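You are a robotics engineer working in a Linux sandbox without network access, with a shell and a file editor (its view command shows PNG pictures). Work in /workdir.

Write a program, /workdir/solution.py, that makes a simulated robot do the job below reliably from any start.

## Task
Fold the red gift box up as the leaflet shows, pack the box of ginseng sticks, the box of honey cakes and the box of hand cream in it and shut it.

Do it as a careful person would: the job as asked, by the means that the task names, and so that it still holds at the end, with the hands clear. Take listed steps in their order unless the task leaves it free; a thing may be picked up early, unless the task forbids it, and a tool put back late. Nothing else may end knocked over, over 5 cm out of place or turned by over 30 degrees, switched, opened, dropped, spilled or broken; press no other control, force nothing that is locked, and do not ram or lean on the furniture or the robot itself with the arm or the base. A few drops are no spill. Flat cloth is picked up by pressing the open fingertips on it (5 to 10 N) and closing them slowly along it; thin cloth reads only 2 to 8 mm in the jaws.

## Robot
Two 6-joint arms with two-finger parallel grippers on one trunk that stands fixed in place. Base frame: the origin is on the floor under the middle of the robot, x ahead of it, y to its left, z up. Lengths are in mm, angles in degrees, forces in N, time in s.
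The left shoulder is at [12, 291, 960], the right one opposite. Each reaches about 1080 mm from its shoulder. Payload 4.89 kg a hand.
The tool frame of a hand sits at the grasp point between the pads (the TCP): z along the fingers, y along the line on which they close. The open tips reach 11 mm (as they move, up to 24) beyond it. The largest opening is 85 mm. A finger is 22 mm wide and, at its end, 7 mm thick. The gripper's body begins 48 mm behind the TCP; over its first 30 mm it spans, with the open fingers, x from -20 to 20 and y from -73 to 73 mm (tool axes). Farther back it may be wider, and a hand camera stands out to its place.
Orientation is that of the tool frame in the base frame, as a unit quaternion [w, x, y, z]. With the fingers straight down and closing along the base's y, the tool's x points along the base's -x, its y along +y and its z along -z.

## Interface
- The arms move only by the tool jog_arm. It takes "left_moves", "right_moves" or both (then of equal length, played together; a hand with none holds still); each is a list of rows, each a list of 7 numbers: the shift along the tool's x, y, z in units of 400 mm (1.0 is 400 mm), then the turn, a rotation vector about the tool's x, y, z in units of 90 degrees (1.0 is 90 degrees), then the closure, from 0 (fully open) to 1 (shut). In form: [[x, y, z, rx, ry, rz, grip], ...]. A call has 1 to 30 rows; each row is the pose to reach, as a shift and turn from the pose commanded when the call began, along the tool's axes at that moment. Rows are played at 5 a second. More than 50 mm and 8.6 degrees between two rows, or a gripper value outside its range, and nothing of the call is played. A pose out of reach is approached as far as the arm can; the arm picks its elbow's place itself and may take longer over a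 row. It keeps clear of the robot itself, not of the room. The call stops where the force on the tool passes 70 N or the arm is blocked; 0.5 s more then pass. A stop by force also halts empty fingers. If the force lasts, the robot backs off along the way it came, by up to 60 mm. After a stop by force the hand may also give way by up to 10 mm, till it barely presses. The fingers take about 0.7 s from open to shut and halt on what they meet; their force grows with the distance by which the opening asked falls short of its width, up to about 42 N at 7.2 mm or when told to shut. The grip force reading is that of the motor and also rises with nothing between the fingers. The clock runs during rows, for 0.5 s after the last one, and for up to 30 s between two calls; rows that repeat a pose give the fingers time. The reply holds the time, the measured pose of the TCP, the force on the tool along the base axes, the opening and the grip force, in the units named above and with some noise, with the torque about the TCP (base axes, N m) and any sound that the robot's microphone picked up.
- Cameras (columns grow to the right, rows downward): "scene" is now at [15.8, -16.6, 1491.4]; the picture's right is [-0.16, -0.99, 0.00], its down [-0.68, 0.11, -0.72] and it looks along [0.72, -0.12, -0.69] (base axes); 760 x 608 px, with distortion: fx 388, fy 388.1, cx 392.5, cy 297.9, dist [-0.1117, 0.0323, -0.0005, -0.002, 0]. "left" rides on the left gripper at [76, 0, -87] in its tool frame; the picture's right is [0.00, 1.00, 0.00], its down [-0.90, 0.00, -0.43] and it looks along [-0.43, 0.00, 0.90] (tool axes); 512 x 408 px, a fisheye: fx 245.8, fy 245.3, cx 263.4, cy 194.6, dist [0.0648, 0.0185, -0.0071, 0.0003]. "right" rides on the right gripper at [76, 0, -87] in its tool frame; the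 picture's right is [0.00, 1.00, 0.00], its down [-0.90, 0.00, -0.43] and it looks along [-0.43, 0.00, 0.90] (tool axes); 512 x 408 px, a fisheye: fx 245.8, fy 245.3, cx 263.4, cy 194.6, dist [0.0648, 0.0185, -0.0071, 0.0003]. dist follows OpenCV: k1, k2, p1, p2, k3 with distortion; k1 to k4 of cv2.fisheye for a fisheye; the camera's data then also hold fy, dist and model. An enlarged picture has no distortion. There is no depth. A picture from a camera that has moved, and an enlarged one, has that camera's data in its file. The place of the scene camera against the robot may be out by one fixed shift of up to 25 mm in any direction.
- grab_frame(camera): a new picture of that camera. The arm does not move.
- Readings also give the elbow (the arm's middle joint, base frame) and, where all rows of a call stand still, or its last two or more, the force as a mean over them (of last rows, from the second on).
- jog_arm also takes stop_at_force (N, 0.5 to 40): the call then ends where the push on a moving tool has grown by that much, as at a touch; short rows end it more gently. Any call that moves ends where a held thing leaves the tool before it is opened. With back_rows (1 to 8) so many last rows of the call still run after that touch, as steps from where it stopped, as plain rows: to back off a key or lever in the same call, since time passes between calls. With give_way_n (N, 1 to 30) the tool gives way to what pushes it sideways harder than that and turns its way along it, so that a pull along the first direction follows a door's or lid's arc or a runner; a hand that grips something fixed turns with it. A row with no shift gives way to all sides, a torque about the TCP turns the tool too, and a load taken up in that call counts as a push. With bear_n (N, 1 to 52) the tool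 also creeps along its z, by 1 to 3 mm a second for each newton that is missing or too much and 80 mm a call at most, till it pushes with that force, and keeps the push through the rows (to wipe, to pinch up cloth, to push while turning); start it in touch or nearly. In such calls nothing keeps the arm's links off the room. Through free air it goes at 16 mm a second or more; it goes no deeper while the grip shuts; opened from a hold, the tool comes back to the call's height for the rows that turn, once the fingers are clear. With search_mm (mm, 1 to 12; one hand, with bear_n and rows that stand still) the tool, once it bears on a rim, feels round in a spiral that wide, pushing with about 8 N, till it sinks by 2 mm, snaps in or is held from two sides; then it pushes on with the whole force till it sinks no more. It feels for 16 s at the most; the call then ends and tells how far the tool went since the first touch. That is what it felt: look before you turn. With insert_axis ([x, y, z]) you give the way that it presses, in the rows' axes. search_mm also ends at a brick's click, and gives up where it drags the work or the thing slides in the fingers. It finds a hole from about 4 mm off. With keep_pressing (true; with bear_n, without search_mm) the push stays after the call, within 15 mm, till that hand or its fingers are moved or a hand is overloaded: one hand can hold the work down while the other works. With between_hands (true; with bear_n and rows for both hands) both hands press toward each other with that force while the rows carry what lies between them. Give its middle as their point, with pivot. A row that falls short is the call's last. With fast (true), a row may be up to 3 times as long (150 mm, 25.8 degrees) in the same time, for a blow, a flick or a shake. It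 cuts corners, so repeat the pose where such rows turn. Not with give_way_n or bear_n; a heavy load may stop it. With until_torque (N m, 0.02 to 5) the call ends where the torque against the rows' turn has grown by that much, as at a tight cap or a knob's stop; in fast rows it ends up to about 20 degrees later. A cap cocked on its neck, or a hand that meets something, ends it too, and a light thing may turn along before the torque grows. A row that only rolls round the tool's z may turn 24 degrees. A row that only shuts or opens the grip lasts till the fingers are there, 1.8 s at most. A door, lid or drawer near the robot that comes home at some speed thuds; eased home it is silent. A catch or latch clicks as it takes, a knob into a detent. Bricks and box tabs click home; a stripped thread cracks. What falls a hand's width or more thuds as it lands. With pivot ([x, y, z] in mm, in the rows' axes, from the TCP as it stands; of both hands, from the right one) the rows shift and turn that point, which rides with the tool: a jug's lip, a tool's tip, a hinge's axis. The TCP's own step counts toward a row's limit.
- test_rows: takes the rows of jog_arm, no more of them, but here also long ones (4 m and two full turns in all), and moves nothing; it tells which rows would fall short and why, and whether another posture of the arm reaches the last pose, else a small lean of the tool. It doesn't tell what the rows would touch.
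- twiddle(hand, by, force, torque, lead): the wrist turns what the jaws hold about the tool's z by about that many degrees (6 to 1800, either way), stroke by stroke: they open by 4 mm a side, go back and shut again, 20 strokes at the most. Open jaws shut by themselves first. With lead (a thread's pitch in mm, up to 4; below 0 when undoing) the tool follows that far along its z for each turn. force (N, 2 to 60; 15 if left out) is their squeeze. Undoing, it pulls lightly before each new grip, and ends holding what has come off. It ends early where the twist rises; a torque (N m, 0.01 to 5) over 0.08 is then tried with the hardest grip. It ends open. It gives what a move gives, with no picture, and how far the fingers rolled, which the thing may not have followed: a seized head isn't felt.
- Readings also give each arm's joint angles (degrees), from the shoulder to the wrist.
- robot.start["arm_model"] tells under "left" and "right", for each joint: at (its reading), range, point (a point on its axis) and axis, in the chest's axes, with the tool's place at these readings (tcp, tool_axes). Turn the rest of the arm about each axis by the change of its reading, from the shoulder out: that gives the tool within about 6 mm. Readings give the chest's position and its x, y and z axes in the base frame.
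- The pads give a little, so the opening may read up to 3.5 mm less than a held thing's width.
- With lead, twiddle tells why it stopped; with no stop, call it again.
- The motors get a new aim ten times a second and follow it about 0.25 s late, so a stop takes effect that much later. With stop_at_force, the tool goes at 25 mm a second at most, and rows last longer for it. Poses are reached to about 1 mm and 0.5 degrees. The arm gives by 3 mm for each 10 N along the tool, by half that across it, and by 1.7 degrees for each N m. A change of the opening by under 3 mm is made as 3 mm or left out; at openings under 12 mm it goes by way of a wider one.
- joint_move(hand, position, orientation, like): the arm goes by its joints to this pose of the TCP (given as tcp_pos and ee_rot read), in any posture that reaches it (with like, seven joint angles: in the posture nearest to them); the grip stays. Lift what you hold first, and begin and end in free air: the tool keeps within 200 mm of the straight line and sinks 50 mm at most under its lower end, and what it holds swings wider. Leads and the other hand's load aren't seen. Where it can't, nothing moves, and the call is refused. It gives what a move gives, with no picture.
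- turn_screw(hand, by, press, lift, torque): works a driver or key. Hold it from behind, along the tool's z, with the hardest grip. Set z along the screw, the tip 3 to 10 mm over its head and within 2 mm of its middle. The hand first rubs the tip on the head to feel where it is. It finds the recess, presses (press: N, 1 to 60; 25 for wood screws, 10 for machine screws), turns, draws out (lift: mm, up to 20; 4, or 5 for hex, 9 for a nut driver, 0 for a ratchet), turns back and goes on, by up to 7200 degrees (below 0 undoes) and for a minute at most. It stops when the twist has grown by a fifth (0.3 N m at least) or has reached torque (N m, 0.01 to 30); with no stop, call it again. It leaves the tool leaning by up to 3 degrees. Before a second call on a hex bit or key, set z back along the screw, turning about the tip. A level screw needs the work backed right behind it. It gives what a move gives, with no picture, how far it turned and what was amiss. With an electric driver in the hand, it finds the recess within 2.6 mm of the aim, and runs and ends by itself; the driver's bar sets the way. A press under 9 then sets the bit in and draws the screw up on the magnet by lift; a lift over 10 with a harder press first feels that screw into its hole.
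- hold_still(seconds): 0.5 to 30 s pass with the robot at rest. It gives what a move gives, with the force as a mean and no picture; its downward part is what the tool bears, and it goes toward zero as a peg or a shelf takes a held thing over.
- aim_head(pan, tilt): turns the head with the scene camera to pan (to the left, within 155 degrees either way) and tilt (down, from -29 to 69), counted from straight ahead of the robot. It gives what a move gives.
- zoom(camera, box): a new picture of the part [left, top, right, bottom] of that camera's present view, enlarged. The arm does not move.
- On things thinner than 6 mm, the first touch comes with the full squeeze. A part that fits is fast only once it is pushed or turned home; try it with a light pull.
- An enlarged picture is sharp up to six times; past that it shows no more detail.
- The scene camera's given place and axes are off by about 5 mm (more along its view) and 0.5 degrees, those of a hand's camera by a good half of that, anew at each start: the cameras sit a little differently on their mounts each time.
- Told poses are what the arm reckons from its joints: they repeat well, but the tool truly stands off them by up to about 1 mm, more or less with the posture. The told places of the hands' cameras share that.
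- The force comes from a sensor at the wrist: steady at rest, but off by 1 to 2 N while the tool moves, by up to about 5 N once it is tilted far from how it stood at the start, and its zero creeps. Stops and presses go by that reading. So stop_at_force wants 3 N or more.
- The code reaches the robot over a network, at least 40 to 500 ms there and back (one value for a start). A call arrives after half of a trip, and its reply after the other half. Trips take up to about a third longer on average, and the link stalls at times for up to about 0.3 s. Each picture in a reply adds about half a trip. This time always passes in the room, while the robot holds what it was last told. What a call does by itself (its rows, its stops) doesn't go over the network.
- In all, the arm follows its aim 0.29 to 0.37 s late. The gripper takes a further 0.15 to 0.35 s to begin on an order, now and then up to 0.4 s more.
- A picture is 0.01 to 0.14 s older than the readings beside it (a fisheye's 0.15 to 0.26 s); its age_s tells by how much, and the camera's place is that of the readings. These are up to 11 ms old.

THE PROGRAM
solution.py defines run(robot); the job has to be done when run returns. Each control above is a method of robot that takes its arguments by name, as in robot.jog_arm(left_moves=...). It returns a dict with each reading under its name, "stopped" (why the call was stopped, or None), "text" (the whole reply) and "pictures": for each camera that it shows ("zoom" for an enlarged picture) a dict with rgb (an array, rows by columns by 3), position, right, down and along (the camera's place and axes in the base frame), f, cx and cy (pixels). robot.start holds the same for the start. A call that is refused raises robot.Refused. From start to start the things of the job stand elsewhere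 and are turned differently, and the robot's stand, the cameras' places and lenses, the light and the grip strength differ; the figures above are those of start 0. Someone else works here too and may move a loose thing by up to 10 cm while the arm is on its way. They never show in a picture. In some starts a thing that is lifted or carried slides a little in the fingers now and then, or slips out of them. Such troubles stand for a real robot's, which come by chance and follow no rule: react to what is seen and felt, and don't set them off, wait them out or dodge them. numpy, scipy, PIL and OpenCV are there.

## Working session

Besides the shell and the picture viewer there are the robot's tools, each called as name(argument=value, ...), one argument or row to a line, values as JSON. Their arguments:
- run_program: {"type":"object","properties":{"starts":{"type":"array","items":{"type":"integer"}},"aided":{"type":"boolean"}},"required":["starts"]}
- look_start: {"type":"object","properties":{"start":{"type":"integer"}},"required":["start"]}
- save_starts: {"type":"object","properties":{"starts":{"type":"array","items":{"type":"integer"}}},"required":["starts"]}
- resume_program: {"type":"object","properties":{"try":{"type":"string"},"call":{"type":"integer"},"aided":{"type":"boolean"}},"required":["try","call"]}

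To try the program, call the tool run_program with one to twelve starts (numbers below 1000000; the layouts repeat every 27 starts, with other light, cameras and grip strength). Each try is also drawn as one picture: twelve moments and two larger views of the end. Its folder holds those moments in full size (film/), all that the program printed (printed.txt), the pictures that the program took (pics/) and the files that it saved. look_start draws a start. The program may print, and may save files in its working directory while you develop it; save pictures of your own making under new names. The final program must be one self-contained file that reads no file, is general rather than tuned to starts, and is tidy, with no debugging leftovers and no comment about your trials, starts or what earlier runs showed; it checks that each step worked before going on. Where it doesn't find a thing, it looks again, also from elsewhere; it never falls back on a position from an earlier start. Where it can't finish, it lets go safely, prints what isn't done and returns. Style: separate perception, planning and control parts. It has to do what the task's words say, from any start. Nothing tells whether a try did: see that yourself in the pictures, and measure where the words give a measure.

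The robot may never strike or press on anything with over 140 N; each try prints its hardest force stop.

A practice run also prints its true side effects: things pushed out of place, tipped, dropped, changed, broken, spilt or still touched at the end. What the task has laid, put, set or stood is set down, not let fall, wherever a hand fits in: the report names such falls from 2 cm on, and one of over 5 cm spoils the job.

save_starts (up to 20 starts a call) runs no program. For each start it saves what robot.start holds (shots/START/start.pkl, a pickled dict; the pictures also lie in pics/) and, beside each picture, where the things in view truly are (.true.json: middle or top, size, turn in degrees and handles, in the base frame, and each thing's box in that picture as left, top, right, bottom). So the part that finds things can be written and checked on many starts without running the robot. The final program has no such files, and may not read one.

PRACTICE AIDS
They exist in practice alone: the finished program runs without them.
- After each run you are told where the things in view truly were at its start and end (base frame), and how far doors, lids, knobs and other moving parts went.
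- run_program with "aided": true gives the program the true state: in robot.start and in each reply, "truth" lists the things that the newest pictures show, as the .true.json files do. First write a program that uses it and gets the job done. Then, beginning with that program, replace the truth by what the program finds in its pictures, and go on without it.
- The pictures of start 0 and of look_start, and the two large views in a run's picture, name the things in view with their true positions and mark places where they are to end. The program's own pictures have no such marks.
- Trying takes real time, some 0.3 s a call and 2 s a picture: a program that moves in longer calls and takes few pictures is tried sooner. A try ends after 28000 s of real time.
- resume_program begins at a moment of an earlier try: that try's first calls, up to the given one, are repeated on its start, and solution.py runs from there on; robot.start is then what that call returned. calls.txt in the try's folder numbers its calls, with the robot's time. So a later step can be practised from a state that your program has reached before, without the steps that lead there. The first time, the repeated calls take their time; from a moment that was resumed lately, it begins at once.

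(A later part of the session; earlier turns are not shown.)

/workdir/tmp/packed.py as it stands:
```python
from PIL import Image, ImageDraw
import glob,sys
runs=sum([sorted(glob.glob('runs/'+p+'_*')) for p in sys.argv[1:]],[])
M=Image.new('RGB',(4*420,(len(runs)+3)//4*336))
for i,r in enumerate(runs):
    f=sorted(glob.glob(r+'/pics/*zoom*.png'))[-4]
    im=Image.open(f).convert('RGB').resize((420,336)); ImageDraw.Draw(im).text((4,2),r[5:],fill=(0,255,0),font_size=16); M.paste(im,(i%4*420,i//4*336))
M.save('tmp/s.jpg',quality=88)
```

run_program(
  starts=[540031,540032,540034,540035,540036,540037],
)

```text
start 540031: the program ran to its end; ended at 806 s after 413 calls; force stops 0; side effects: none; picture: runs/068_start540031/film.png
truly, at the start (base frame, mm): red gift box middle [730.0, -154.0, 726.0], turned -49.0 degrees; box of ginseng sticks middle [932.0, -472.0, 737.0], turned -43.0 degrees; red gift box inside top [733.0, -152.0, 728.0], turned -49.0 degrees; box of honey cakes middle [994.0, -404.0, 737.0], turned -43.0 degrees; box of hand cream middle [1057.0, -336.0, 737.0], turned -43.0 degrees; red gift box left wall top middle [613.0, -21.0, 726.0], turned to 0.0 degrees (shut 90.0, open 0.0); red gift box left inner wall middle [587.0, 9.0, 726.0], turned to 0.0 degrees (shut 90.0, open 0.0); red gift box left outer wall middle [640.0, -52.0, 726.0], turned to -0.0 degrees (shut 90.0, open 0.0); red gift box left back ear middle [722.0, 0.0, 726.0], turned to 0.0 degrees (shut 90.0, open 0.0); red gift box left front ear middle [578.0, -125.0, 726.0], turned to -0.0 degrees (shut 90.0, open 0.0); red gift box left lid wing middle [798.0, 58.0, 726.0], turned to 0.0 degrees (shut 90.0, open 0.0); red gift box back wall middle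 [803.0, -91.0, 726.0], turned to -0.0 degrees (shut 90.0, open 0.0); red gift box front wall middle [657.0, -218.0, 726.0], turned to 0.0 degrees (shut 90.0, open 0.0); red gift box lid middle [874.0, -29.0, 726.0], turned to -0.0 degrees (shut 90.0, open 0.0); red gift box right front ear middle [738.0, -308.0, 726.0], turned to -0.0 degrees (shut 90.0, open 0.0); red gift box right back ear middle [881.0, -183.0, 726.0], turned to 0.0 degrees (shut 90.0, open 0.0)
truly, at the end (base frame, mm): red gift box middle [575.0, 59.0, 726.0], turned -89.0 degrees; red gift box right wall top middle [578.0, -36.0, 801.0], turned to 92.5 degrees (shut 90.0, open 0.0); red gift box left wall top middle [573.0, 154.0, 801.0], turned to 93.2 degrees (shut 90.0, open 0.0); red gift box right outer wall middle [578.0, -39.0, 764.0], turned to 89.6 degrees (shut 90.0, open 0.0); red gift box right front ear middle [545.0, -37.0, 763.0], turned to 89.5 degrees (shut 90.0, open 0.0); red gift box left outer wall middle [573.0, 158.0, 764.0], turned to 89.7 degrees (shut 90.0, open 0.0); red gift box left front ear middle [540.0, 153.0, 763.0], turned to 89.5 degrees (shut 90.0, open 0.0); red gift box right inner wall middle [578.0, -32.0, 764.0], turned to 87.0 degrees (shut 90.0, open 0.0); red gift box right lid wing middle [579.0, -25.0, 772.0], turned to 95.2 degrees (shut 90.0, open 0.0); red gift box left inner wall middle [573.0, 151.0, 764.0], turned to 86.3 degrees (shut 90.0, open 0.0); red gift box left lid wing middle [575.0, 144.0, 772.0], turned to 94.7 degrees (shut 90.0, open 0.0); red gift box lid middle [576.0, 59.0, 800.0], turned to 90.9 degrees (shut 90.0, open 0.0); red gift box tuck flap middle [519.0, 58.0, 764.0], turned to 88.8 degrees (shut 90.0, open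 0.0); red gift box front wall middle [516.0, 58.0, 764.0], turned to 89.3 degrees (shut 90.0, open 0.0); red gift box back wall middle [634.0, 61.0, 764.0], turned to 91.0 degrees (shut 90.0, open 0.0)
truly, parts that move: red gift box left wall top turns from 90 (shut) to 0 (open) degrees: 0 at the start, -0.8 to 97.4 on the way, 93.2 at the end; red gift box left inner wall turns from 90 (shut) to 0 (open) degrees: 0 at the start, 0 to 109.9 on the way, 86.3 at the end; red gift box left outer wall turns from 90 (shut) to 0 (open) degrees: -0 at the start, -0 to 90.3 on the way, 89.7 at the end; red gift box left back ear turns from 90 (shut) to 0 (open) degrees: 0 at the start, -37 to 146.8 on the way, 89.5 at the end; red gift box left front ear turns from 90 (shut) to 0 (open) degrees: -0 at the start, -35.9 to 145.7 on the way, 89.5 at the end; red gift box left lid wing turns from 90 (shut) to 0 (open) degrees: 0 at the start, 0 to 160.5 on the way, 94.7 at the end; red gift box back wall turns from 90 (shut) to 0 (open) degrees: -0 at the start, -0.8 to 150.4 on the way, 91 at the end; red gift box front wall turns from 90 (shut) to 0 (open) degrees: 0 at the start, 0 to 149.1 on the way, 89.3 at the end
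The gift box is folded, packed and shut.

start 540032: the program ran to its end; ended at 857 s after 449 calls; force stops 0; side effects: none; picture: runs/068_start540032/film.png
truly, at the start (base frame, mm): red gift box middle [680.0, -145.0, 726.0], turned -20.0 degrees; box of ginseng sticks middle [966.0, -414.0, 737.0], turned -29.0 degrees; red gift box inside top [682.0, -141.0, 728.0], turned -20.0 degrees; box of honey cakes middle [1010.0, -333.0, 737.0], turned -29.0 degrees; box of hand cream middle [1054.0, -252.0, 737.0], turned -29.0 degrees; red gift box left lid wing middle [636.0, 74.0, 726.0], turned to 0.0 degrees (shut 90.0, open 0.0); red gift box left back ear middle [598.0, -14.0, 726.0], turned to 0.0 degrees (shut 90.0, open 0.0); red gift box lid middle [745.0, 36.0, 726.0], turned to -0.0 degrees (shut 90.0, open 0.0); red gift box tuck flap middle [775.0, 122.0, 726.0], turned to -0.0 degrees (shut 90.0, open 0.0); red gift box back wall middle [713.0, -54.0, 726.0], turned to -0.0 degrees (shut 90.0, open 0.0); red gift box left front ear middle [534.0, -194.0, 726.0], turned to -0.0 degrees (shut 90.0, open 0.0); red gift box front wall middle [648.0, -235.0, 726.0], turned to 0.0 degrees (shut 90.0, open 0.0); red gift box left outer wall middle [552.0, -99.0, 726.0], turned to -0.0 degrees (shut 90.0, open 0.0); red gift box left wall top middle [514.0, -85.0, 726.0], turned to 0.0 degrees (shut 90.0, open 0.0); red gift box left inner wall middle [476.0, -72.0, 726.0], turned to 0.0 degrees (shut 90.0, open 0.0); red gift box right lid wing middle [853.0, -3.0, 726.0], turned to 0.0 degrees (shut 90.0, open 0.0)
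truly, at the end (base frame, mm): red gift box middle [578.0, 57.0, 726.0], turned -88.0 degrees; red gift box right wall top middle [581.0, -39.0, 801.0], turned to 92.9 degrees (shut 90.0, open 0.0); red gift box left wall top middle [575.0, 152.0, 801.0], turned to 92.7 degrees (shut 90.0, open 0.0); red gift box right front ear middle [548.0, -40.0, 763.0], turned to 89.5 degrees (shut 90.0, open 0.0); red gift box right outer wall middle [581.0, -42.0, 764.0], turned to 89.7 degrees (shut 90.0, open 0.0); red gift box left outer wall middle [575.0, 155.0, 764.0], turned to 89.7 degrees (shut 90.0, open 0.0); red gift box right inner wall middle [581.0, -35.0, 764.0], turned to 86.5 degrees (shut 90.0, open 0.0); red gift box left front ear middle [542.0, 151.0, 763.0], turned to 89.5 degrees (shut 90.0, open 0.0); red gift box right lid wing middle [582.0, -29.0, 771.0], turned to 92.8 degrees (shut 90.0, open 0.0); red gift box left inner wall middle [575.0, 148.0, 764.0], turned to 86.8 degrees (shut 90.0, open 0.0); red gift box left lid wing middle [577.0, 142.0, 771.0], turned to 93.7 degrees (shut 90.0, open 0.0); red gift box lid middle [578.0, 57.0, 799.0], turned to 91.3 degrees (shut 90.0, open 0.0); red gift box front wall middle [519.0, 55.0, 764.0], turned to 89.3 degrees (shut 90.0, open 0.0); red gift box tuck flap middle [522.0, 55.0, 763.0], turned to 88.4 degrees (shut 90.0, open 0.0); red gift box back wall middle [636.0, 58.0, 764.0], turned to 91.0 degrees (shut 90.0, open 0.0)
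truly, parts that move: red gift box left lid wing turns from 90 (shut) to 0 (open) degrees: 0 at the start, 0 to 160.2 on the way, 93.7 at the end; red gift box left back ear turns from 90 (shut) to 0 (open) degrees: 0 at the start, -34.3 to 147.1 on the way, 89.5 at the end; red gift box lid turns from 90 (shut) to 0 (open) degrees: -0 at the start, -1.5 to 91.3 on the way, 91.3 at the end; red gift box tuck flap turns from 90 (shut) to 0 (open) degrees: -0 at the start, -0 to 120.6 on the way, 88.4 at the end; red gift box back wall turns from 90 (shut) to 0 (open) degrees: -0 at the start, -1 to 149.7 on the way, 91 at the end; red gift box left front ear turns from 90 (shut) to 0 (open) degrees: -0 at the start, -40.1 to 143.7 on the way, 89.5 at the end; red gift box front wall turns from 90 (shut) to 0 (open) degrees: 0 at the start, 0 to 150.1 on the way, 89.3 at the end; red gift box left outer wall turns from 90 (shut) to 0 (open) degrees: -0 at the start, -0 to 90.3 on the way, 89.7 at the end
Could not crease the front wall: the front panel is folded by only 3 degrees
The gift box is folded, packed and shut.

start 540034: the program ran to its end; ended at 816 s after 423 calls; force stops 0; side effects: none; picture: runs/068_start540034/film.png
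truly, at the start (base frame, mm): red gift box middle [693.0, -179.0, 726.0], turned -47.0 degrees; box of ginseng sticks middle [951.0, -442.0, 737.0], turned -45.0 degrees; red gift box inside top [696.0, -176.0, 728.0], turned -47.0 degrees; box of honey cakes middle [1016.0, -377.0, 737.0], turned -45.0 degrees; box of hand cream middle [1081.0, -311.0, 737.0], turned -45.0 degrees; red gift box left inner wall middle [545.0, -20.0, 726.0], turned to 0.0 degrees (shut 90.0, open 0.0); red gift box left wall top middle [572.0, -49.0, 726.0], turned to 0.0 degrees (shut 90.0, open 0.0); red gift box left outer wall middle [600.0, -79.0, 726.0], turned to -0.0 degrees (shut 90.0, open 0.0); red gift box left back ear middle [680.0, -25.0, 726.0], turned to 0.0 degrees (shut 90.0, open 0.0); red gift box right front ear middle [706.0, -333.0, 726.0], turned to -0.0 degrees (shut 90.0, open 0.0); red gift box front wall middle [622.0, -244.0, 726.0], turned to -0.0 degrees (shut 90.0, open 0.0); red gift box left front ear middle [540.0, -155.0, 726.0], turned to -0.0 degrees (shut 90.0, open 0.0); red gift box left lid wing middle [754.0, 36.0, 726.0], turned to 0.0 degrees (shut 90.0, open 0.0); red gift box right outer wall middle [785.0, -278.0, 726.0], turned to -0.0 degrees (shut 90.0, open 0.0); red gift box back wall middle [764.0, -113.0, 726.0], turned to -0.0 degrees (shut 90.0, open 0.0); red gift box right wall top middle [813.0, -308.0, 726.0], turned to 0.0 degrees (shut 90.0, open 0.0)
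truly, at the end (base frame, mm): red gift box middle [581.0, 56.0, 726.0], turned -89.0 degrees; red gift box right wall top middle [582.0, -39.0, 802.0], turned to 88.4 degrees (shut 90.0, open 0.0); red gift box left wall top middle [579.0, 151.0, 801.0], turned to 92.4 degrees (shut 90.0, open 0.0); red gift box right outer wall middle [582.0, -43.0, 764.0], turned to 89.6 degrees (shut 90.0, open 0.0); red gift box right front ear middle [549.0, -40.0, 763.0], turned to 89.5 degrees (shut 90.0, open 0.0); red gift box right inner wall middle [582.0, -36.0, 765.0], turned to 91.1 degrees (shut 90.0, open 0.0); red gift box right lid wing middle [583.0, -31.0, 771.0], turned to 91.3 degrees (shut 90.0, open 0.0); red gift box left outer wall middle [579.0, 154.0, 764.0], turned to 89.6 degrees (shut 90.0, open 0.0); red gift box left front ear middle [547.0, 150.0, 763.0], turned to 89.5 degrees (shut 90.0, open 0.0); red gift box left inner wall middle [580.0, 147.0, 764.0], turned to 87.0 degrees (shut 90.0, open 0.0); red gift box left lid wing middle [581.0, 140.0, 771.0], turned to 95.9 degrees (shut 90.0, open 0.0); red gift box lid middle [581.0, 56.0, 799.0], turned to 91.3 degrees (shut 90.0, open 0.0); red gift box front wall middle [521.0, 55.0, 764.0], turned to 89.3 degrees (shut 90.0, open 0.0); red gift box tuck flap middle [524.0, 55.0, 763.0], turned to 88.4 degrees (shut 90.0, open 0.0); red gift box back wall middle [639.0, 57.0, 764.0], turned to 91.0 degrees (shut 90.0, open 0.0)
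truly, parts that move: red gift box left inner wall turns from 90 (shut) to 0 (open) degrees: 0 at the start, 0 to 107.3 on the way, 87 at the end; red gift box left wall top turns from 90 (shut) to 0 (open) degrees: 0 at the start, -0.9 to 96.4 on the way, 92.4 at the end; red gift box left outer wall turns from 90 (shut) to 0 (open) degrees: -0 at the start, -0 to 90.3 on the way, 89.6 at the end; red gift box left back ear turns from 90 (shut) to 0 (open) degrees: 0 at the start, -36.1 to 148.5 on the way, 89.5 at the end; red gift box right front ear turns from 90 (shut) to 0 (open) degrees: -0 at the start, -42.7 to 147.2 on the way, 89.5 at the end; red gift box front wall turns from 90 (shut) to 0 (open) degrees: -0 at the start, -0 to 150.8 on the way, 89.3 at the end; red gift box left front ear turns from 90 (shut) to 0 (open) degrees: -0 at the start, -42.7 to 148 on the way, 89.5 at the end; red gift box left lid wing turns from 90 (shut) to 0 (open) degrees: 0 at the start, 0 to 162.5 on the way, 95.9 at the end
The gift box is folded, packed and shut.

start 540035: the program ran to its end; ended at 793 s after 428 calls; force stops 0; side effects: none; picture: runs/068_start540035/film.png
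truly, at the start (base frame, mm): red gift box middle [764.0, -132.0, 726.0], turned -16.0 degrees; box of ginseng sticks middle [961.0, -430.0, 737.0], turned -44.0 degrees; red gift box inside top [765.0, -128.0, 728.0], turned -16.0 degrees; box of honey cakes middle [1026.0, -364.0, 737.0], turned -44.0 degrees; box of hand cream middle [1090.0, -298.0, 737.0], turned -44.0 degrees; red gift box left back ear middle [673.0, -8.0, 726.0], turned to 0.0 degrees (shut 90.0, open 0.0); red gift box left lid wing middle [705.0, 83.0, 726.0], turned to 0.0 degrees (shut 90.0, open 0.0); red gift box left inner wall middle [555.0, -73.0, 726.0], turned to 0.0 degrees (shut 90.0, open 0.0); red gift box left wall top middle [594.0, -84.0, 726.0], turned to 0.0 degrees (shut 90.0, open 0.0); red gift box left front ear middle [621.0, -191.0, 726.0], turned to -0.0 degrees (shut 90.0, open 0.0); red gift box left outer wall middle [633.0, -95.0, 726.0], turned to -0.0 degrees (shut 90.0, open 0.0); red gift box lid middle [816.0, 52.0, 726.0], turned to -0.0 degrees (shut 90.0, open 0.0); red gift box back wall middle [790.0, -39.0, 726.0], turned to -0.0 degrees (shut 90.0, open 0.0); red gift box front wall middle [738.0, -225.0, 726.0], turned to 0.0 degrees (shut 90.0, open 0.0); red gift box tuck flap middle [840.0, 140.0, 726.0], turned to -0.0 degrees (shut 90.0, open 0.0)
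truly, at the end (base frame, mm): red gift box middle [576.0, 61.0, 726.0], turned -88.0 degrees; red gift box left wall top middle [573.0, 156.0, 801.0], turned to 93.2 degrees (shut 90.0, open 0.0); red gift box right wall top middle [580.0, -34.0, 801.0], turned to 90.8 degrees (shut 90.0, open 0.0); red gift box left outer wall middle [573.0, 160.0, 764.0], turned to 89.7 degrees (shut 90.0, open 0.0); red gift box right front ear middle [547.0, -35.0, 763.0], turned to 89.5 degrees (shut 90.0, open 0.0); red gift box right outer wall middle [580.0, -37.0, 764.0], turned to 89.6 degrees (shut 90.0, open 0.0); red gift box left front ear middle [540.0, 155.0, 763.0], turned to 89.5 degrees (shut 90.0, open 0.0); red gift box left inner wall middle [573.0, 153.0, 764.0], turned to 86.3 degrees (shut 90.0, open 0.0); red gift box left lid wing middle [575.0, 146.0, 772.0], turned to 94.6 degrees (shut 90.0, open 0.0); red gift box right inner wall middle [580.0, -30.0, 764.0], turned to 88.7 degrees (shut 90.0, open 0.0); red gift box right lid wing middle [581.0, -24.0, 772.0], turned to 94.3 degrees (shut 90.0, open 0.0); red gift box lid middle [577.0, 61.0, 800.0], turned to 90.9 degrees (shut 90.0, open 0.0); red gift box tuck flap middle [520.0, 59.0, 764.0], turned to 88.8 degrees (shut 90.0, open 0.0); red gift box front wall middle [517.0, 59.0, 764.0], turned to 89.3 degrees (shut 90.0, open 0.0); red gift box back wall middle [635.0, 63.0, 764.0], turned to 91.0 degrees (shut 90.0, open 0.0)
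truly, parts that move: red gift box left back ear turns from 90 (shut) to 0 (open) degrees: 0 at the start, -38.9 to 147.3 on the way, 89.5 at the end; red gift box left lid wing turns from 90 (shut) to 0 (open) degrees: 0 at the start, 0 to 160.7 on the way, 94.6 at the end; red gift box left inner wall turns from 90 (shut) to 0 (open) degrees: 0 at the start, 0 to 108.8 on the way, 86.3 at the end; red gift box left wall top turns from 90 (shut) to 0 (open) degrees: 0 at the start, -0.7 to 97.4 on the way, 93.2 at the end; red gift box left front ear turns from 90 (shut) to 0 (open) degrees: -0 at the start, -35.9 to 148.1 on the way, 89.5 at the end; red gift box left outer wall turns from 90 (shut) to 0 (open) degrees: -0 at the start, -0 to 90.3 on the way, 89.7 at the end; red gift box lid turns from 90 (shut) to 0 (open) degrees: -0 at the start, -1.7 to 90.9 on the way, 90.9 at the end; red gift box back wall turns from 90 (shut) to 0 (open) degrees: -0 at the start, -0.7 to 150.9 on the way, 91 at the end
The gift box is folded, packed and shut.

start 540036: the program ran to its end; ended at 817 s after 420 calls; force stops 0; side effects: none; picture: runs/068_start540036/film.png
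truly, at the start (base frame, mm): red gift box middle [746.0, -85.0, 726.0], turned -25.0 degrees; box of ginseng sticks middle [939.0, -398.0, 737.0], turned -55.0 degrees; red gift box inside top [748.0, -82.0, 728.0], turned -25.0 degrees; box of honey cakes middle [1015.0, -346.0, 737.0], turned -55.0 degrees; box of hand cream middle [1091.0, -294.0, 737.0], turned -55.0 degrees; red gift box left inner wall middle [550.0, 7.0, 726.0], turned to 0.0 degrees (shut 90.0, open 0.0); red gift box left wall top middle [586.0, -10.0, 726.0], turned to 0.0 degrees (shut 90.0, open 0.0); red gift box left back ear middle [677.0, 53.0, 726.0], turned to 0.0 degrees (shut 90.0, open 0.0); red gift box left outer wall middle [623.0, -27.0, 726.0], turned to -0.0 degrees (shut 90.0, open 0.0); red gift box left lid wing middle [723.0, 137.0, 726.0], turned to 0.0 degrees (shut 90.0, open 0.0); red gift box left front ear middle [595.0, -119.0, 726.0], turned to -0.0 degrees (shut 90.0, open 0.0); red gift box back wall middle [787.0, 2.0, 726.0], turned to -0.0 degrees (shut 90.0, open 0.0); red gift box lid middle [828.0, 88.0, 726.0], turned to -0.0 degrees (shut 90.0, open 0.0); red gift box tuck flap middle [866.0, 171.0, 726.0], turned to -0.0 degrees (shut 90.0, open 0.0); red gift box front wall middle [705.0, -172.0, 726.0], turned to 0.0 degrees (shut 90.0, open 0.0)
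truly, at the end (base frame, mm): red gift box middle [577.0, 64.0, 726.0], turned -90.0 degrees; red gift box left wall top middle [577.0, 159.0, 801.0], turned to 93.1 degrees (shut 90.0, open 0.0); red gift box right wall top middle [578.0, -31.0, 801.0], turned to 91.6 degrees (shut 90.0, open 0.0); red gift box left outer wall middle [577.0, 162.0, 764.0], turned to 89.7 degrees (shut 90.0, open 0.0); red gift box left front ear middle [544.0, 159.0, 763.0], turned to 89.5 degrees (shut 90.0, open 0.0); red gift box right outer wall middle [578.0, -35.0, 764.0], turned to 89.6 degrees (shut 90.0, open 0.0); red gift box left inner wall middle [577.0, 155.0, 764.0], turned to 86.4 degrees (shut 90.0, open 0.0); red gift box right front ear middle [545.0, -31.0, 763.0], turned to 89.5 degrees (shut 90.0, open 0.0); red gift box left lid wing middle [579.0, 149.0, 771.0], turned to 94.4 degrees (shut 90.0, open 0.0); red gift box right inner wall middle [578.0, -27.0, 764.0], turned to 87.8 degrees (shut 90.0, open 0.0); red gift box right lid wing middle [580.0, -21.0, 771.0], turned to 95.1 degrees (shut 90.0, open 0.0); red gift box lid middle [578.0, 64.0, 799.0], turned to 91.3 degrees (shut 90.0, open 0.0); red gift box front wall middle [518.0, 64.0, 764.0], turned to 89.3 degrees (shut 90.0, open 0.0); red gift box tuck flap middle [521.0, 64.0, 763.0], turned to 88.3 degrees (shut 90.0, open 0.0); red gift box back wall middle [636.0, 64.0, 764.0], turned to 91.0 degrees (shut 90.0, open 0.0)
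truly, parts that move: red gift box left inner wall turns from 90 (shut) to 0 (open) degrees: 0 at the start, 0 to 107.8 on the way, 86.4 at the end; red gift box left wall top turns from 90 (shut) to 0 (open) degrees: 0 at the start, -0.8 to 95.6 on the way, 93.1 at the end; red gift box left back ear turns from 90 (shut) to 0 (open) degrees: 0 at the start, -36.9 to 146.7 on the way, 89.5 at the end; red gift box left outer wall turns from 90 (shut) to 0 (open) degrees: -0 at the start, -0 to 90.3 on the way, 89.7 at the end; red gift box left lid wing turns from 90 (shut) to 0 (open) degrees: 0 at the start, 0 to 160.1 on the way, 94.4 at the end; red gift box left front ear turns from 90 (shut) to 0 (open) degrees: -0 at the start, -36.3 to 143.8 on the way, 89.5 at the end; red gift box back wall turns from 90 (shut) to 0 (open) degrees: -0 at the start, -0.7 to 150.4 on the way, 91 at the end; red gift box lid turns from 90 (shut) to 0 (open) degrees: -0 at the start, -1.9 to 91.3 on the way, 91.3 at the end
The gift box is folded, packed and shut.

start 540037: the program ran to its end; ended at 810 s after 450 calls; force stops 0; side effects: none; picture: runs/068_start540037/film.png
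truly, at the start (base frame, mm): red gift box middle [681.0, -91.0, 726.0], turned -13.0 degrees; box of ginseng sticks middle [962.0, -438.0, 737.0], turned -26.0 degrees; red gift box inside top [682.0, -87.0, 728.0], turned -13.0 degrees; box of honey cakes middle [1001.0, -355.0, 737.0], turned -26.0 degrees; box of hand cream middle [1041.0, -272.0, 737.0], turned -26.0 degrees; red gift box left back ear middle [583.0, 28.0, 726.0], turned to 0.0 degrees (shut 90.0, open 0.0); red gift box left lid wing middle [610.0, 121.0, 726.0], turned to 0.0 degrees (shut 90.0, open 0.0); red gift box left wall top middle [508.0, -53.0, 726.0], turned to 0.0 degrees (shut 90.0, open 0.0); red gift box left outer wall middle [548.0, -61.0, 726.0], turned to -0.0 degrees (shut 90.0, open 0.0); red gift box left inner wall middle [469.0, -44.0, 726.0], turned to 0.0 degrees (shut 90.0, open 0.0); red gift box back wall middle [702.0, 3.0, 726.0], turned to -0.0 degrees (shut 90.0, open 0.0); red gift box left front ear middle [542.0, -157.0, 726.0], turned to -0.0 degrees (shut 90.0, open 0.0); red gift box lid middle [722.0, 96.0, 726.0], turned to -0.0 degrees (shut 90.0, open 0.0); red gift box front wall middle [660.0, -185.0, 726.0], turned to 0.0 degrees (shut 90.0, open 0.0); red gift box tuck flap middle [742.0, 185.0, 726.0], turned to -0.0 degrees (shut 90.0, open 0.0); red gift box right lid wing middle [835.0, 71.0, 726.0], turned to 0.0 degrees (shut 90.0, open 0.0)
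truly, at the end (base frame, mm): red gift box middle [573.0, 61.0, 726.0], turned -89.0 degrees; red gift box left wall top middle [571.0, 156.0, 801.0], turned to 92.6 degrees (shut 90.0, open 0.0); red gift box right wall top middle [575.0, -34.0, 801.0], turned to 91.4 degrees (shut 90.0, open 0.0); red gift box left outer wall middle [571.0, 159.0, 764.0], turned to 89.7 degrees (shut 90.0, open 0.0); red gift box right outer wall middle [575.0, -38.0, 764.0], turned to 89.6 degrees (shut 90.0, open 0.0); red gift box right front ear middle [542.0, -35.0, 763.0], turned to 89.5 degrees (shut 90.0, open 0.0); red gift box left front ear middle [538.0, 155.0, 763.0], turned to 89.5 degrees (shut 90.0, open 0.0); red gift box left inner wall middle [571.0, 152.0, 764.0], turned to 86.8 degrees (shut 90.0, open 0.0); red gift box right inner wall middle [575.0, -31.0, 764.0], turned to 88.1 degrees (shut 90.0, open 0.0); red gift box left lid wing middle [573.0, 145.0, 771.0], turned to 95.5 degrees (shut 90.0, open 0.0); red gift box right lid wing middle [576.0, -24.0, 771.0], turned to 94.1 degrees (shut 90.0, open 0.0); red gift box lid middle [573.0, 61.0, 799.0], turned to 91.3 degrees (shut 90.0, open 0.0); red gift box front wall middle [514.0, 60.0, 764.0], turned to 89.3 degrees (shut 90.0, open 0.0); red gift box tuck flap middle [517.0, 60.0, 763.0], turned to 88.3 degrees (shut 90.0, open 0.0); red gift box back wall middle [631.0, 62.0, 764.0], turned to 91.0 degrees (shut 90.0, open 0.0)
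truly, parts that move: red gift box left back ear turns from 90 (shut) to 0 (open) degrees: 0 at the start, -33.3 to 147 on the way, 89.5 at the end; red gift box left lid wing turns from 90 (shut) to 0 (open) degrees: 0 at the start, -0.1 to 162.2 on the way, 95.5 at the end; red gift box left wall top turns from 90 (shut) to 0 (open) degrees: 0 at the start, -0.8 to 98.7 on the way, 92.6 at the end; red gift box left outer wall turns from 90 (shut) to 0 (open) degrees: -0 at the start, -0 to 90.3 on the way, 89.7 at the end; red gift box left inner wall turns from 90 (shut) to 0 (open) degrees: 0 at the start, 0 to 108.9 on the way, 86.8 at the end; red gift box back wall turns from 90 (shut) to 0 (open) degrees: -0 at the start, -0.8 to 149.5 on the way, 91 at the end; red gift box left front ear turns from 90 (shut) to 0 (open) degrees: -0 at the start, -36.7 to 146.2 on the way, 89.5 at the end; red gift box lid turns from 90 (shut) to 0 (open) degrees: -0 at the start, -1.7 to 91.3 on the way, 91.3 at the end
Could not slide the blank to the workplace: the fingers find no table
The gift box is folded, packed and shut.
```

```bash
cd /workdir && python3 tmp/packed.py 068 2>&1 | tail -3; ls runs/068_start540034 | head; grep -n -i "click\|sound\|thud" runs/068_start540034/calls.txt | cut -c1-260 | head; sed -n 1,30p runs/068_start540037/calls.txt | cut -c1-250; grep -n "def land" -A32 src/d_control.py
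```

```text
calls.txt
film
film.png
pics
printed.txt
solution.py
1 0.1 s grab_frame
2 5.2 s jog_arm
3 5.3 s grab_frame
4 5.4 s grab_frame
5 8.0 s jog_arm
6 8.0 s grab_frame
7 8.1 s grab_frame
8 9.6 s jog_arm
9 11.3 s jog_arm
10 12.7 s jog_arm
11 14.2 s jog_arm
12 15.6 s jog_arm
13 18.7 s jog_arm
14 21.7 s jog_arm
15 24.8 s jog_arm
16 27.8 s jog_arm
17 30.9 s jog_arm
18 31.7 s jog_arm
19 32.8 s jog_arm
20 33.6 s jog_arm
21 33.6 s grab_frame
22 33.7 s grab_frame
23 36.5 s jog_arm
24 36.5 s grab_frame
25 36.6 s grab_frame
26 38.1 s jog_arm
27 39.7 s jog_arm
28 41.2 s jog_arm
29 42.6 s jog_arm
30 44.0 s jog_arm
142:    def land(self, poses, force):
143-        """Lowers the hands till each bears on the table with about that force.
144-        Returns for each the height at which it begins to touch, and the force reading in free air."""
145-        self.go_together({hand: [pose.level(7)] * 3 for hand, pose in poses.items()})
146-        zeros = {hand: self.force(hand) for hand in poses}
147-        heights = dict.fromkeys(poses, 2.0)
148-        for _ in range(8):
149-            self.go_together({hand: [pose.level(heights[hand])] * 4 for hand, pose in poses.items()}, step=3)
150-            loads = {hand: (self.force(hand) - zeros[hand])[2] for hand in poses}
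151-            touch = {hand: heights[hand] + loads[hand] / STIFFNESS for hand in poses}
152-            if all(abs(load - force) < 1.2 for load in loads.values()):
153-                return touch, zeros
154-            heights = {hand: touch[hand] - (1.8 if loads[hand] < 0.8 else force / STIFFNESS) for hand in poses}
155-        raise Mishap("the fingers find no table")
156-
157-    def bear_on_edge(self, hand, pose_at, force, outward):
158-        """Presses a pad on an edge of the flat card. Returns the squeeze that gives the force."""
159-        clear = pose_at(0, -8)
160-        self.go(hand, clear.moved(z=100))
161-        touch, zeros = self.land({hand: clear}, 3.5)
162-        lift, squeeze = touch[hand] - 3 / STIFFNESS - clear.tip[2], force / 2.5
163-        for _ in range(6):
164-            self.go(hand, pose_at(0, squeeze).moved(z=lift), step=3)
165-            missing = force - (self.force(hand) - zeros[hand]) @ outward
166-            if missing < 1:
167-                return squeeze
168-            squeeze += min(4, missing / 1.6)
169-        raise Mishap("the pad finds no edge")
```

View /workdir/tmp/s.jpg

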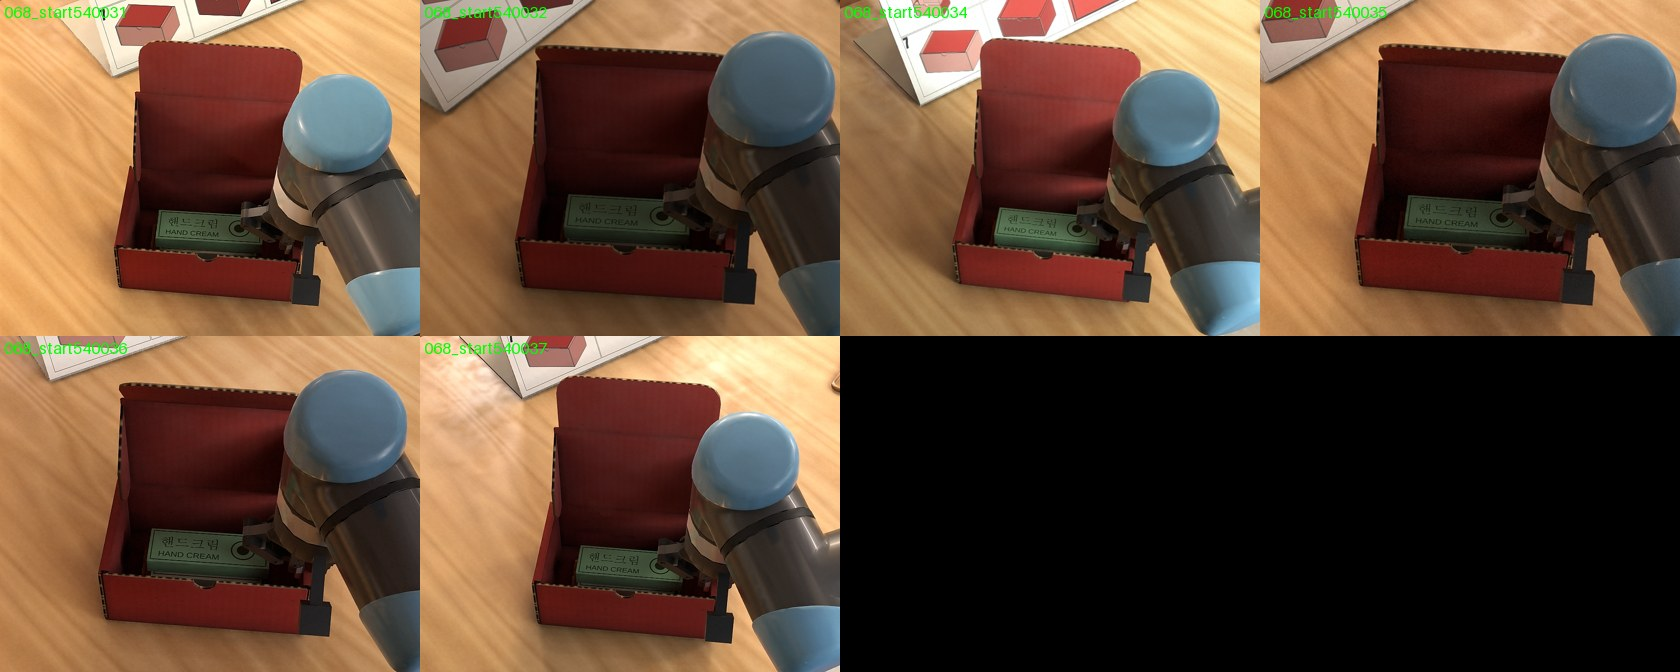

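```bash
cd /workdir && cat dev/hook.py; echo -----; cat dev/x.py; echo -----; sed -n 1,141p src/d_control.py
```

```text
# ---------------------------------------------------------------- DEV HOOK (not in the final program)
import builtins, pickle, hashlib, sys, time, os, traceback
np.set_printoptions(precision=1, suppress=True, linewidth=220)
RESUME = None      # (run folder, step index)
STOP_AFTER = None
RESCUE = False
SKIP = ()
def log(*a):
    with open('log.txt', 'a') as f: builtins.print(*a, file=f)
def print(*a):
    builtins.print(*a); log('!!', *a)
TN = {'front': 'front wall', 'back': 'back wall', 'lid': 'lid', 'flap': 'tuck flap'}
for _s in SIDE.values():
    TN.update({f'{_s} front ear': f'{_s} front ear', f'{_s} back ear': f'{_s} back ear', f'{_s} wing': f'{_s} lid wing', f'{_s} outer': f'{_s} outer wall', f'{_s} strip': f'{_s} wall top', f'{_s} inner': f'{_s} inner wall'})
SH = {k: ''.join(w[0] for w in k.split()) if ' ' in k else {'front': 'F', 'back': 'B', 'lid': 'L', 'flap': 'T'}[k] for k in TN}
class Spy:
    def __init__(s, r): s.r = r; s.start = r.start; s.n = 0; s.T = {}; s.now = {}; s.fresh = set(); s.take(r.start)
    def take(s, rep):
        s.now = {t['name'].replace('red gift box ', ''): t for t in rep.get('truth', [])}; s.T.update(s.now); s.fresh |= set(s.now); s.t = rep.get('time_s', getattr(s, 't', 0)); return rep
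    def __getattr__(s, k):
        f = getattr(s.r, k)
        if k == 'Refused': return f
        def call(**a):
            s.n += 1; return s.take(f(**a))
        return call
def true_box(spy):
    b = spy.T.get('red gift box')
    if not b: return None
    yaw = b['yaw']; c = vec(*b['centre'])
    return Box(vec(c[0], c[1], 725), yaw, {**dict.fromkeys(PANELS, 0.), **{k: float(spy.T[n]['now']) for k, n in TN.items() if n in spy.T}})
def folds(f): return ' '.join(f'{SH[k]}={v:.0f}' for k, v in f.items() if k in SH and abs(v) > 2.5)
SPY = None; LOOKS = []
_take = Arms.take
def take(self, reply):
    _take(self, reply); fr = sys._getframe(1)
    while fr.f_code.co_name in ('go', 'go_together', 'wait', 'set_gap', 'play'): fr = fr.f_back
    tip = lambda h: self.in_frame(self.measured(h, min(max(self.gap(h), 0), 85))).tip
    o = f"#{SPY.n} {fr.f_code.co_name}:{fr.f_lineno - fr.f_code.co_firstlineno}"
    for h in SIDE:
        if np.linalg.norm(tip(h) - self.at_home_tip(h)) > 22: o += f" {SIDE[h][0]}{tip(h)} F{self.force(h)} g{self.gap(h):.0f}"
    ch = {k: float(SPY.now[n]['now']) for k, n in TN.items() if n in SPY.now and abs(SPY.now[n]['now'] - self.box_seen.get(k, 0)) > 2.5}
    self.box_seen.update(ch); o += ' | ' + ' '.join(f'{SH[k]}={v:.0f}' for k, v in ch.items())
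    for n in ['red gift box'] + [g.name for g in GOODS]:
        t = SPY.now.get(n)
        if t:
            v = vec(*t['centre'], t['yaw'], t['tilt'])
            if abs(v - self.box_seen.get(n, 0)).max() > 2.5: self.box_seen[n] = v; o += f" {n[7:12] if n[0] == 'b' else 'BOX'}{self.frame.from_base(v[:3])}y{v[3] - self.frame.yaw:.0f}t{v[4]:.0f}"
    if fr.f_code.co_name in ('carry', 'put_in', 'put_down'):
        m = self.measured(RIGHT, 0)
        for g in GOODS:
            t = SPY.now.get(g.name)
            if t and np.linalg.norm(t['centre'] - m.tcp) < 75 and self.gap(RIGHT) < g.width + 3: o += f" INHAND{(t['centre'] - m.tcp) @ m.axes} grip{float(self.read(RIGHT, 'gripper_force')):.0f}"
    log(o, (reply['stopped'] or '')[11:75], *[l[:200] for l in reply['text'].split('\n') if 'reach' in l or 'heard' in l])
Arms.take = take; Arms.box_seen = {}; Arms.at_home_tip = lambda self, h: watch_pose(h).tip
def pic_id(v): return v.camera, hashlib.md5(np.ascontiguousarray(v.picture['rgb'], np.uint8).tobytes()).hexdigest()
PICS = []
_vi = View.__init__
def vi(self, camera, picture, mount): _vi(self, camera, picture, mount); PICS.append(pic_id(self))
View.__init__ = vi
_bv = Eyes.box_views
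def bv(self, box): self.last = _bv(self, box); return self.last
Eyes.box_views = bv
def keep(**k):
    LOOKS.append(dict(k, n=SPY.n)); pickle.dump(LOOKS, open('looks.pkl', 'wb'))
def plain(b): return b and (b.origin, b.yaw, b.folds)
_track = Eyes.track
def track(self, box, doubts):
    t0 = time.process_time(); SPY.fresh = set()
    try: found = _track(self, box, doubts)
    except Mishap: found = None
    tb = true_box(SPY); keep(kind='track', box=plain(box), doubts=doubts, found=plain(found), truth=plain(tb), mounts=dict(self.mounts), cal=self.calibrated, pics=[pic_id(v) for v in self.last])
    o = f'  LOOK#{SPY.n} {time.process_time() - t0:.1f}s '
    if found: o += f"{found.origin} {found.yaw:.1f} moved{box.from_base(found.origin)[:2]} sup{[tuple(map(int, support([v], found))) for v in self.last]} " + ' '.join(f'{SH[k]}={found.folds[k]:.0f}' for k in doubts)
    else: o += 'FAILED'
    if tb and found:
        e = tb.from_base(found.origin); o += f" ERR{e} y{found.yaw - tb.yaw:.1f} " + ' '.join(f'{SH[k]}{found.folds[k] - tb.folds[k]:+.0f}' for k in TN if TN[k] in SPY.fresh and abs(found.folds[k] - tb.folds[k]) > 4)
    if tb and RESCUE and (not found or np.linalg.norm(e[:2]) > (4 if self.calibrated else 8) or any(abs(found.folds[k] - tb.folds[k]) > 7 for k in doubts)):
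        o += ' RESCUED'; found = tb
    log(o)
    if not found: raise Mishap("the gift box can't be made out")
    return found
Eyes.track = track
_cal = Eyes.calibrate
def cal(self, box, views):
    m0 = dict(self.mounts); found = _cal(self, box, views); tb = true_box(SPY)
    keep(kind='cal', box=plain(box), found=plain(found), truth=plain(tb), mounts=m0, pics=[pic_id(v) for v in views] + PICS[-1:])
    log(f'  CAL {found.origin} {found.yaw:.1f}', tb and f'ERR{tb.from_base(found.origin)} y{found.yaw - tb.yaw:.1f}', *[f'{k}{np.round(v, 2).tolist()}' for k, v in self.mounts.items()]); return found
Eyes.calibrate = cal
_fg = find_good
def find_good(view, good, middle, reach):
    s = _fg(view, good, middle, reach); t = SPY.T.get(good.name)
    keep(kind='good', good=good.name, middle=middle, reach=reach, found=s and tuple(s), truth=t, mounts={view.camera: np.r_[view.told_axes @ (view.position - view.picture['position']), np.degrees(cv2.Rodrigues(view.axes @ view.told_axes.T)[0].ravel())]}, pics=[pic_id(view)])
    log(f'  GOOD#{SPY.n} {good.name[7:12]} {view.camera} r{reach}', s and f'{s.middle} {s.heading:.0f}', t and s and f"ERR{(s.middle - t['centre'])[:2] @ turn(Z, t['yaw'])[:2, :2]} y{(s.heading - t['yaw'] + 90) % 180 - 90:.1f}"); return s
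_sib = Eyes.sees_in_box
def sib(self, good, box, height, hand=None):
    r = _sib(self, good, box, height, hand); keep(kind='inbox', good=good.name, box=plain(box), height=height, found=r, mounts=dict(self.mounts), pics=PICS[-1:]); log(f'  INBOX {good.name} {r}'); return r
Eyes.sees_in_box = sib
_sp = Eyes.sees_past
def sp(self, hand, points):
    r = _sp(self, hand, points); keep(kind='past', points=points, found=r, mounts=dict(self.mounts), pics=PICS[-1:]); log(f'  PAST {hand} {r}'); return r
Eyes.sees_past = sp
HOLDS = [HOLD_FOR_CREASE, HOLD_TO_TIP, HOLD_FOR_LID, HOLD_FOR_FRONT, HOLD_FOR_BACK, *HOLD_ASTRIDE.values(), *PINCH.values(), HOLD_ON_RIM]
_attempt = Job.attempt
def attempt(self, name, step):
    k = [n for n, _ in self.steps()].index(name)
    if RESUME and k < RESUME[1]: return True
    if RESUME and k == RESUME[1]:
        S = pickle.load(open(RESUME[0] + f'/state{k}.pkl', 'rb')); SPY.n = S['n']; SPY.T = {**S['T'], **SPY.T}
        self.home, self.box = Box(*S['home']), Box(*S['box']); self.held = None if S['held'] is None else HOLDS[S['held']]; self.vacated = S['vacated'] and Spot(*S['vacated'])
        self.eyes.mounts, self.eyes.calibrated, self.eyes.scene = S['mounts'], S['cal'], S['scene'] and dict(S['scene'], rgb=np.zeros((608, 760, 3), np.uint8))
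        self.arms.aims = {h: Aim(*a) for h, a in S['aims'].items()}; self.arms.unsure = S['unsure']; self.arms.clicks = S['clicks']
    if k in SKIP: return True
    if STOP_AFTER is not None and k > STOP_AFTER: return False
    S = dict(t=SPY.t, tcp=self.arms.read(RIGHT, 'tcp_pos'), n=SPY.n, T=SPY.T, home=plain(self.home), box=plain(self.box), held=next((i for i, h in enumerate(HOLDS) if h is self.held), None), vacated=self.vacated and tuple(self.vacated), mounts=self.eyes.mounts, cal=self.eyes.calibrated,
             scene=self.eyes.scene and dict(self.eyes.scene, rgb=None), aims={h: tuple(a) for h, a in self.arms.aims.items()}, unsure=self.arms.unsure, clicks=self.arms.clicks, model=SPY.start['arm_model'], chest=SPY.start['chest position'])
    pickle.dump(S, open(f'state{k}.pkl', 'wb')); log(f'== STEP {k} after call {SPY.n} t={self.arms.reading["time_s"]} real={time.time() - T0:.0f}: {name}')
    return _attempt(self, name, step)
Job.attempt = attempt
_run = run; T0 = time.time()
def run(robot):
    global SPY, RESUME
    SPY = Spy(robot)
    if robot.start.get('time_s', 1) > 0:
        import glob
        now = robot.start['time_s'] if 'time_s' in robot.start else None; best = (9e9,)
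        for f in sorted(glob.glob('/workdir/runs/*/state*.pkl')):
            S = pickle.load(open(f, 'rb'))
            if 't' not in S: continue
            d = abs(S['t'] - now) + (0 if 'force_me' in S else 0.01) * np.linalg.norm(S['tcp'] - robot.start['right_tcp_pos'])
            if 'force_me' in S: d -= 0.02
            if d <= best[0]: best = (d, os.path.dirname(f), int(os.path.basename(f)[5:-4]))
        RESUME = best[1:]; log('RESUME', best)
    if RESUME:
        S = pickle.load(open(RESUME[0] + f'/state{RESUME[1]}.pkl', 'rb')); SPY.start = dict(robot.start, arm_model=S['model']); SPY.start['chest position'] = S['chest']
        if 'left_tcp_pos' not in SPY.start: SPY.start.update(robot.hold_still(seconds=.5)); pickle.dump(dict(S, n=S['n'] + 1), open('resumed.pkl', 'wb'))
    try: _run(SPY)
    except Exception: log(traceback.format_exc()); raise
    log(f'== END call {SPY.n} real={time.time() - T0:.0f}')
-----
STOP_AFTER = 13
def squeeze_side(self, side):
    arms, clicks = self.arms, self.arms.clicks
    for lean in (0, 19, 19, 19):
        arms.go(side, *[side_seat_pose(side, 24, 0, lean)] * 3)
        arms.go(side, *[side_seat_pose(side, 24, 0)] * 2)
        if arms.gap(side) < 12:
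            break
    if arms.gap(side) < 12 and arms.clicks == clicks:
        self.seat_tabs(side)
    arms.set_gap(side, 40)
Job.squeeze_side = squeeze_side
-----


# ======================================================================================
# Control
# ======================================================================================

ROWS_PER_CALL = 30
SHIFT_UNIT, TURN_UNIT = 400.0, 90.0
STIFFNESS = 3.3     # N/mm along the tool


class Aim(NamedTuple):
    """What a row of jog_arm commands, in the base frame."""
    tcp: np.ndarray
    axes: np.ndarray
    gap: float


def rows_between(start, aims, step):
    """Aims no more than `step` mm and 8 degrees apart, from `start` through the given ones."""
    rows = []
    for aim in aims:
        swing = Rotation.from_matrix(start.axes.T @ aim.axes).as_rotvec()
        count = int(max(np.linalg.norm(aim.tcp - start.tcp) / step, np.degrees(np.linalg.norm(swing)) / 8)) + 1
        for share in np.arange(1, count + 1) / count:
            rows.append(Aim(start.tcp + share * (aim.tcp - start.tcp),
                            start.axes @ Rotation.from_rotvec(share * swing).as_matrix(),
                            start.gap + share * (aim.gap - start.gap)))
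        start = aim
    return rows


def jog_row(start, aim):
    shift = start.axes.T @ (aim.tcp - start.tcp) / SHIFT_UNIT
    swing = Rotation.from_matrix(start.axes.T @ aim.axes).as_rotvec(degrees=True) / TURN_UNIT
    return [float(v) for v in (*shift, *swing, np.clip(1 - aim.gap / FULL_GAP, 0, 1))]


class Arms:
    """Moves the hands through poses given in `frame`, and reads what they feel in that frame."""

    def __init__(self, robot, frame):
        self.robot, self.frame = robot, frame
        self.reading, self.clicks = robot.start, 0
        self.aims = {hand: self.measured(hand, min(self.gap(hand), FULL_GAP)) for hand in SIDE}
        self.unsure = set()     # hands whose commanded pose was lost in a stop

    def read(self, hand, name):
        return np.array(self.reading[f"{SIDE[hand]}_{name}"], float)

    def measured(self, hand, gap):
        axes = Rotation.from_quat(np.roll(self.read(hand, "ee_rot"), -1)).as_matrix()
        return Aim(self.read(hand, "tcp_pos"), axes, gap)

    def in_frame(self, aim):
        return Pose(aim.tcp + aim.axes[:, 2] * tip_reach(aim.gap), aim.axes, aim.gap).in_frame(self.frame)

    def pose(self, hand):
        return self.in_frame(self.aims[hand])

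    def tip(self, hand):
        return self.in_frame(self.measured(hand, self.aims[hand].gap)).tip

    def gap(self, hand):
        return float(self.read(hand, "finger_gap"))

    def force(self, hand):
        averaged = f"{SIDE[hand]}_mean force" in self.reading
        return self.read(hand, "mean force" if averaged else "contact_force") @ self.frame.axes

    def is_loaded(self, hand):
        return np.linalg.norm(self.force(hand)) > 3.5

    def take(self, reply):
        self.reading = reply
        self.clicks += sum(line.count("click") for line in reply["text"].splitlines() if line.startswith("heard"))

    def wait(self, seconds):
        self.take(self.robot.hold_still(seconds=seconds))

    def go(self, hand, *poses, **options):
        return self.go_together({hand: poses}, **options)

    def go_together(self, ways, step=40.0, limit=None):
        """Returns False if the push grew by `limit` on the way. Any other hindrance is a mishap."""
        ways = {hand: [Aim(pose.tcp, pose.axes, pose.gap) for pose in (p.in_base(self.frame) for p in way)]
                for hand, way in ways.items()}
        while any(ways.values()):
            self.recover_aims()
            ways = {hand: rows_between(self.aims[hand], way, step) for hand, way in ways.items() if way}
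            resting = {hand: [aim] for hand, aim in self.aims.items() if hand not in ways and self.is_loaded(hand)}
            count = min(max(map(len, ways.values())), ROWS_PER_CALL)
            played, stop = self.play({hand: (way + way[-1:] * count)[:count] for hand, way in ways.items()}, limit)
            touched = "as much as was asked" in stop
            if stop and not touched and "left the tool" not in stop:
                raise Mishap(stop)
            if stop and resting:
                self.play(resting)
            if touched:
                return False
            ways = {hand: way[min(played, len(way) - bool(stop)):] for hand, way in ways.items()}
        return True

    def play(self, rows, limit=None):
        """One call of jog_arm. Returns how many rows were played, and why it stopped if it did.
        A stop makes the robot forget what both hands were aiming at."""
        moves = {f"{SIDE[hand]}_moves": [jog_row(self.aims[hand], aim) for aim in aims] for hand, aims in rows.items()}
        self.take(self.robot.jog_arm(**moves, **({"stop_at_force": limit} if limit else {})))
        shortfall = re.search(r"\w+ hand out of reach.*", self.reading["text"])
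        stop = self.reading["stopped"] or (shortfall[0] if shortfall else "")
        row = re.search(r"row (\d+)", stop)
        played = int(row[1]) if row else max(map(len, rows.values()))
        self.aims.update({hand: aims[played - 1] for hand, aims in rows.items()})
        if stop:
            self.aims = {hand: self.measured(hand, aim.gap) for hand, aim in self.aims.items()}
            self.unsure = set(SIDE)
        return played, stop

    def recover_aims(self):
        """A hand at rest in free air stands where it is commanded."""
        if not all(map(self.is_loaded, self.unsure)):
            self.wait(0.5)
            for hand in [hand for hand in self.unsure if not self.is_loaded(hand)]:
                self.aims[hand] = self.measured(hand, self.aims[hand].gap)
                self.unsure.remove(hand)

    def set_gap(self, hand, gap):
        self.go(hand, *[self.pose(hand).opened(gap)] * 4)

    def press(self, hand, contact, force):
        """Bears down with the force where the fingers are expected to touch at the pose `contact`."""
        zero = self.force(hand)
        self.go(hand, contact.moved(z=6))
        pose = contact.moved(z=-force / 3.6)
        for _ in range(4):
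            self.go(hand, pose, step=3)
            excess = self.force(hand) - zero - force * Z
            if np.linalg.norm(excess) < 0.12 * force + 1:
                break
            pose = pose.moved(*(excess / STIFFNESS))
```

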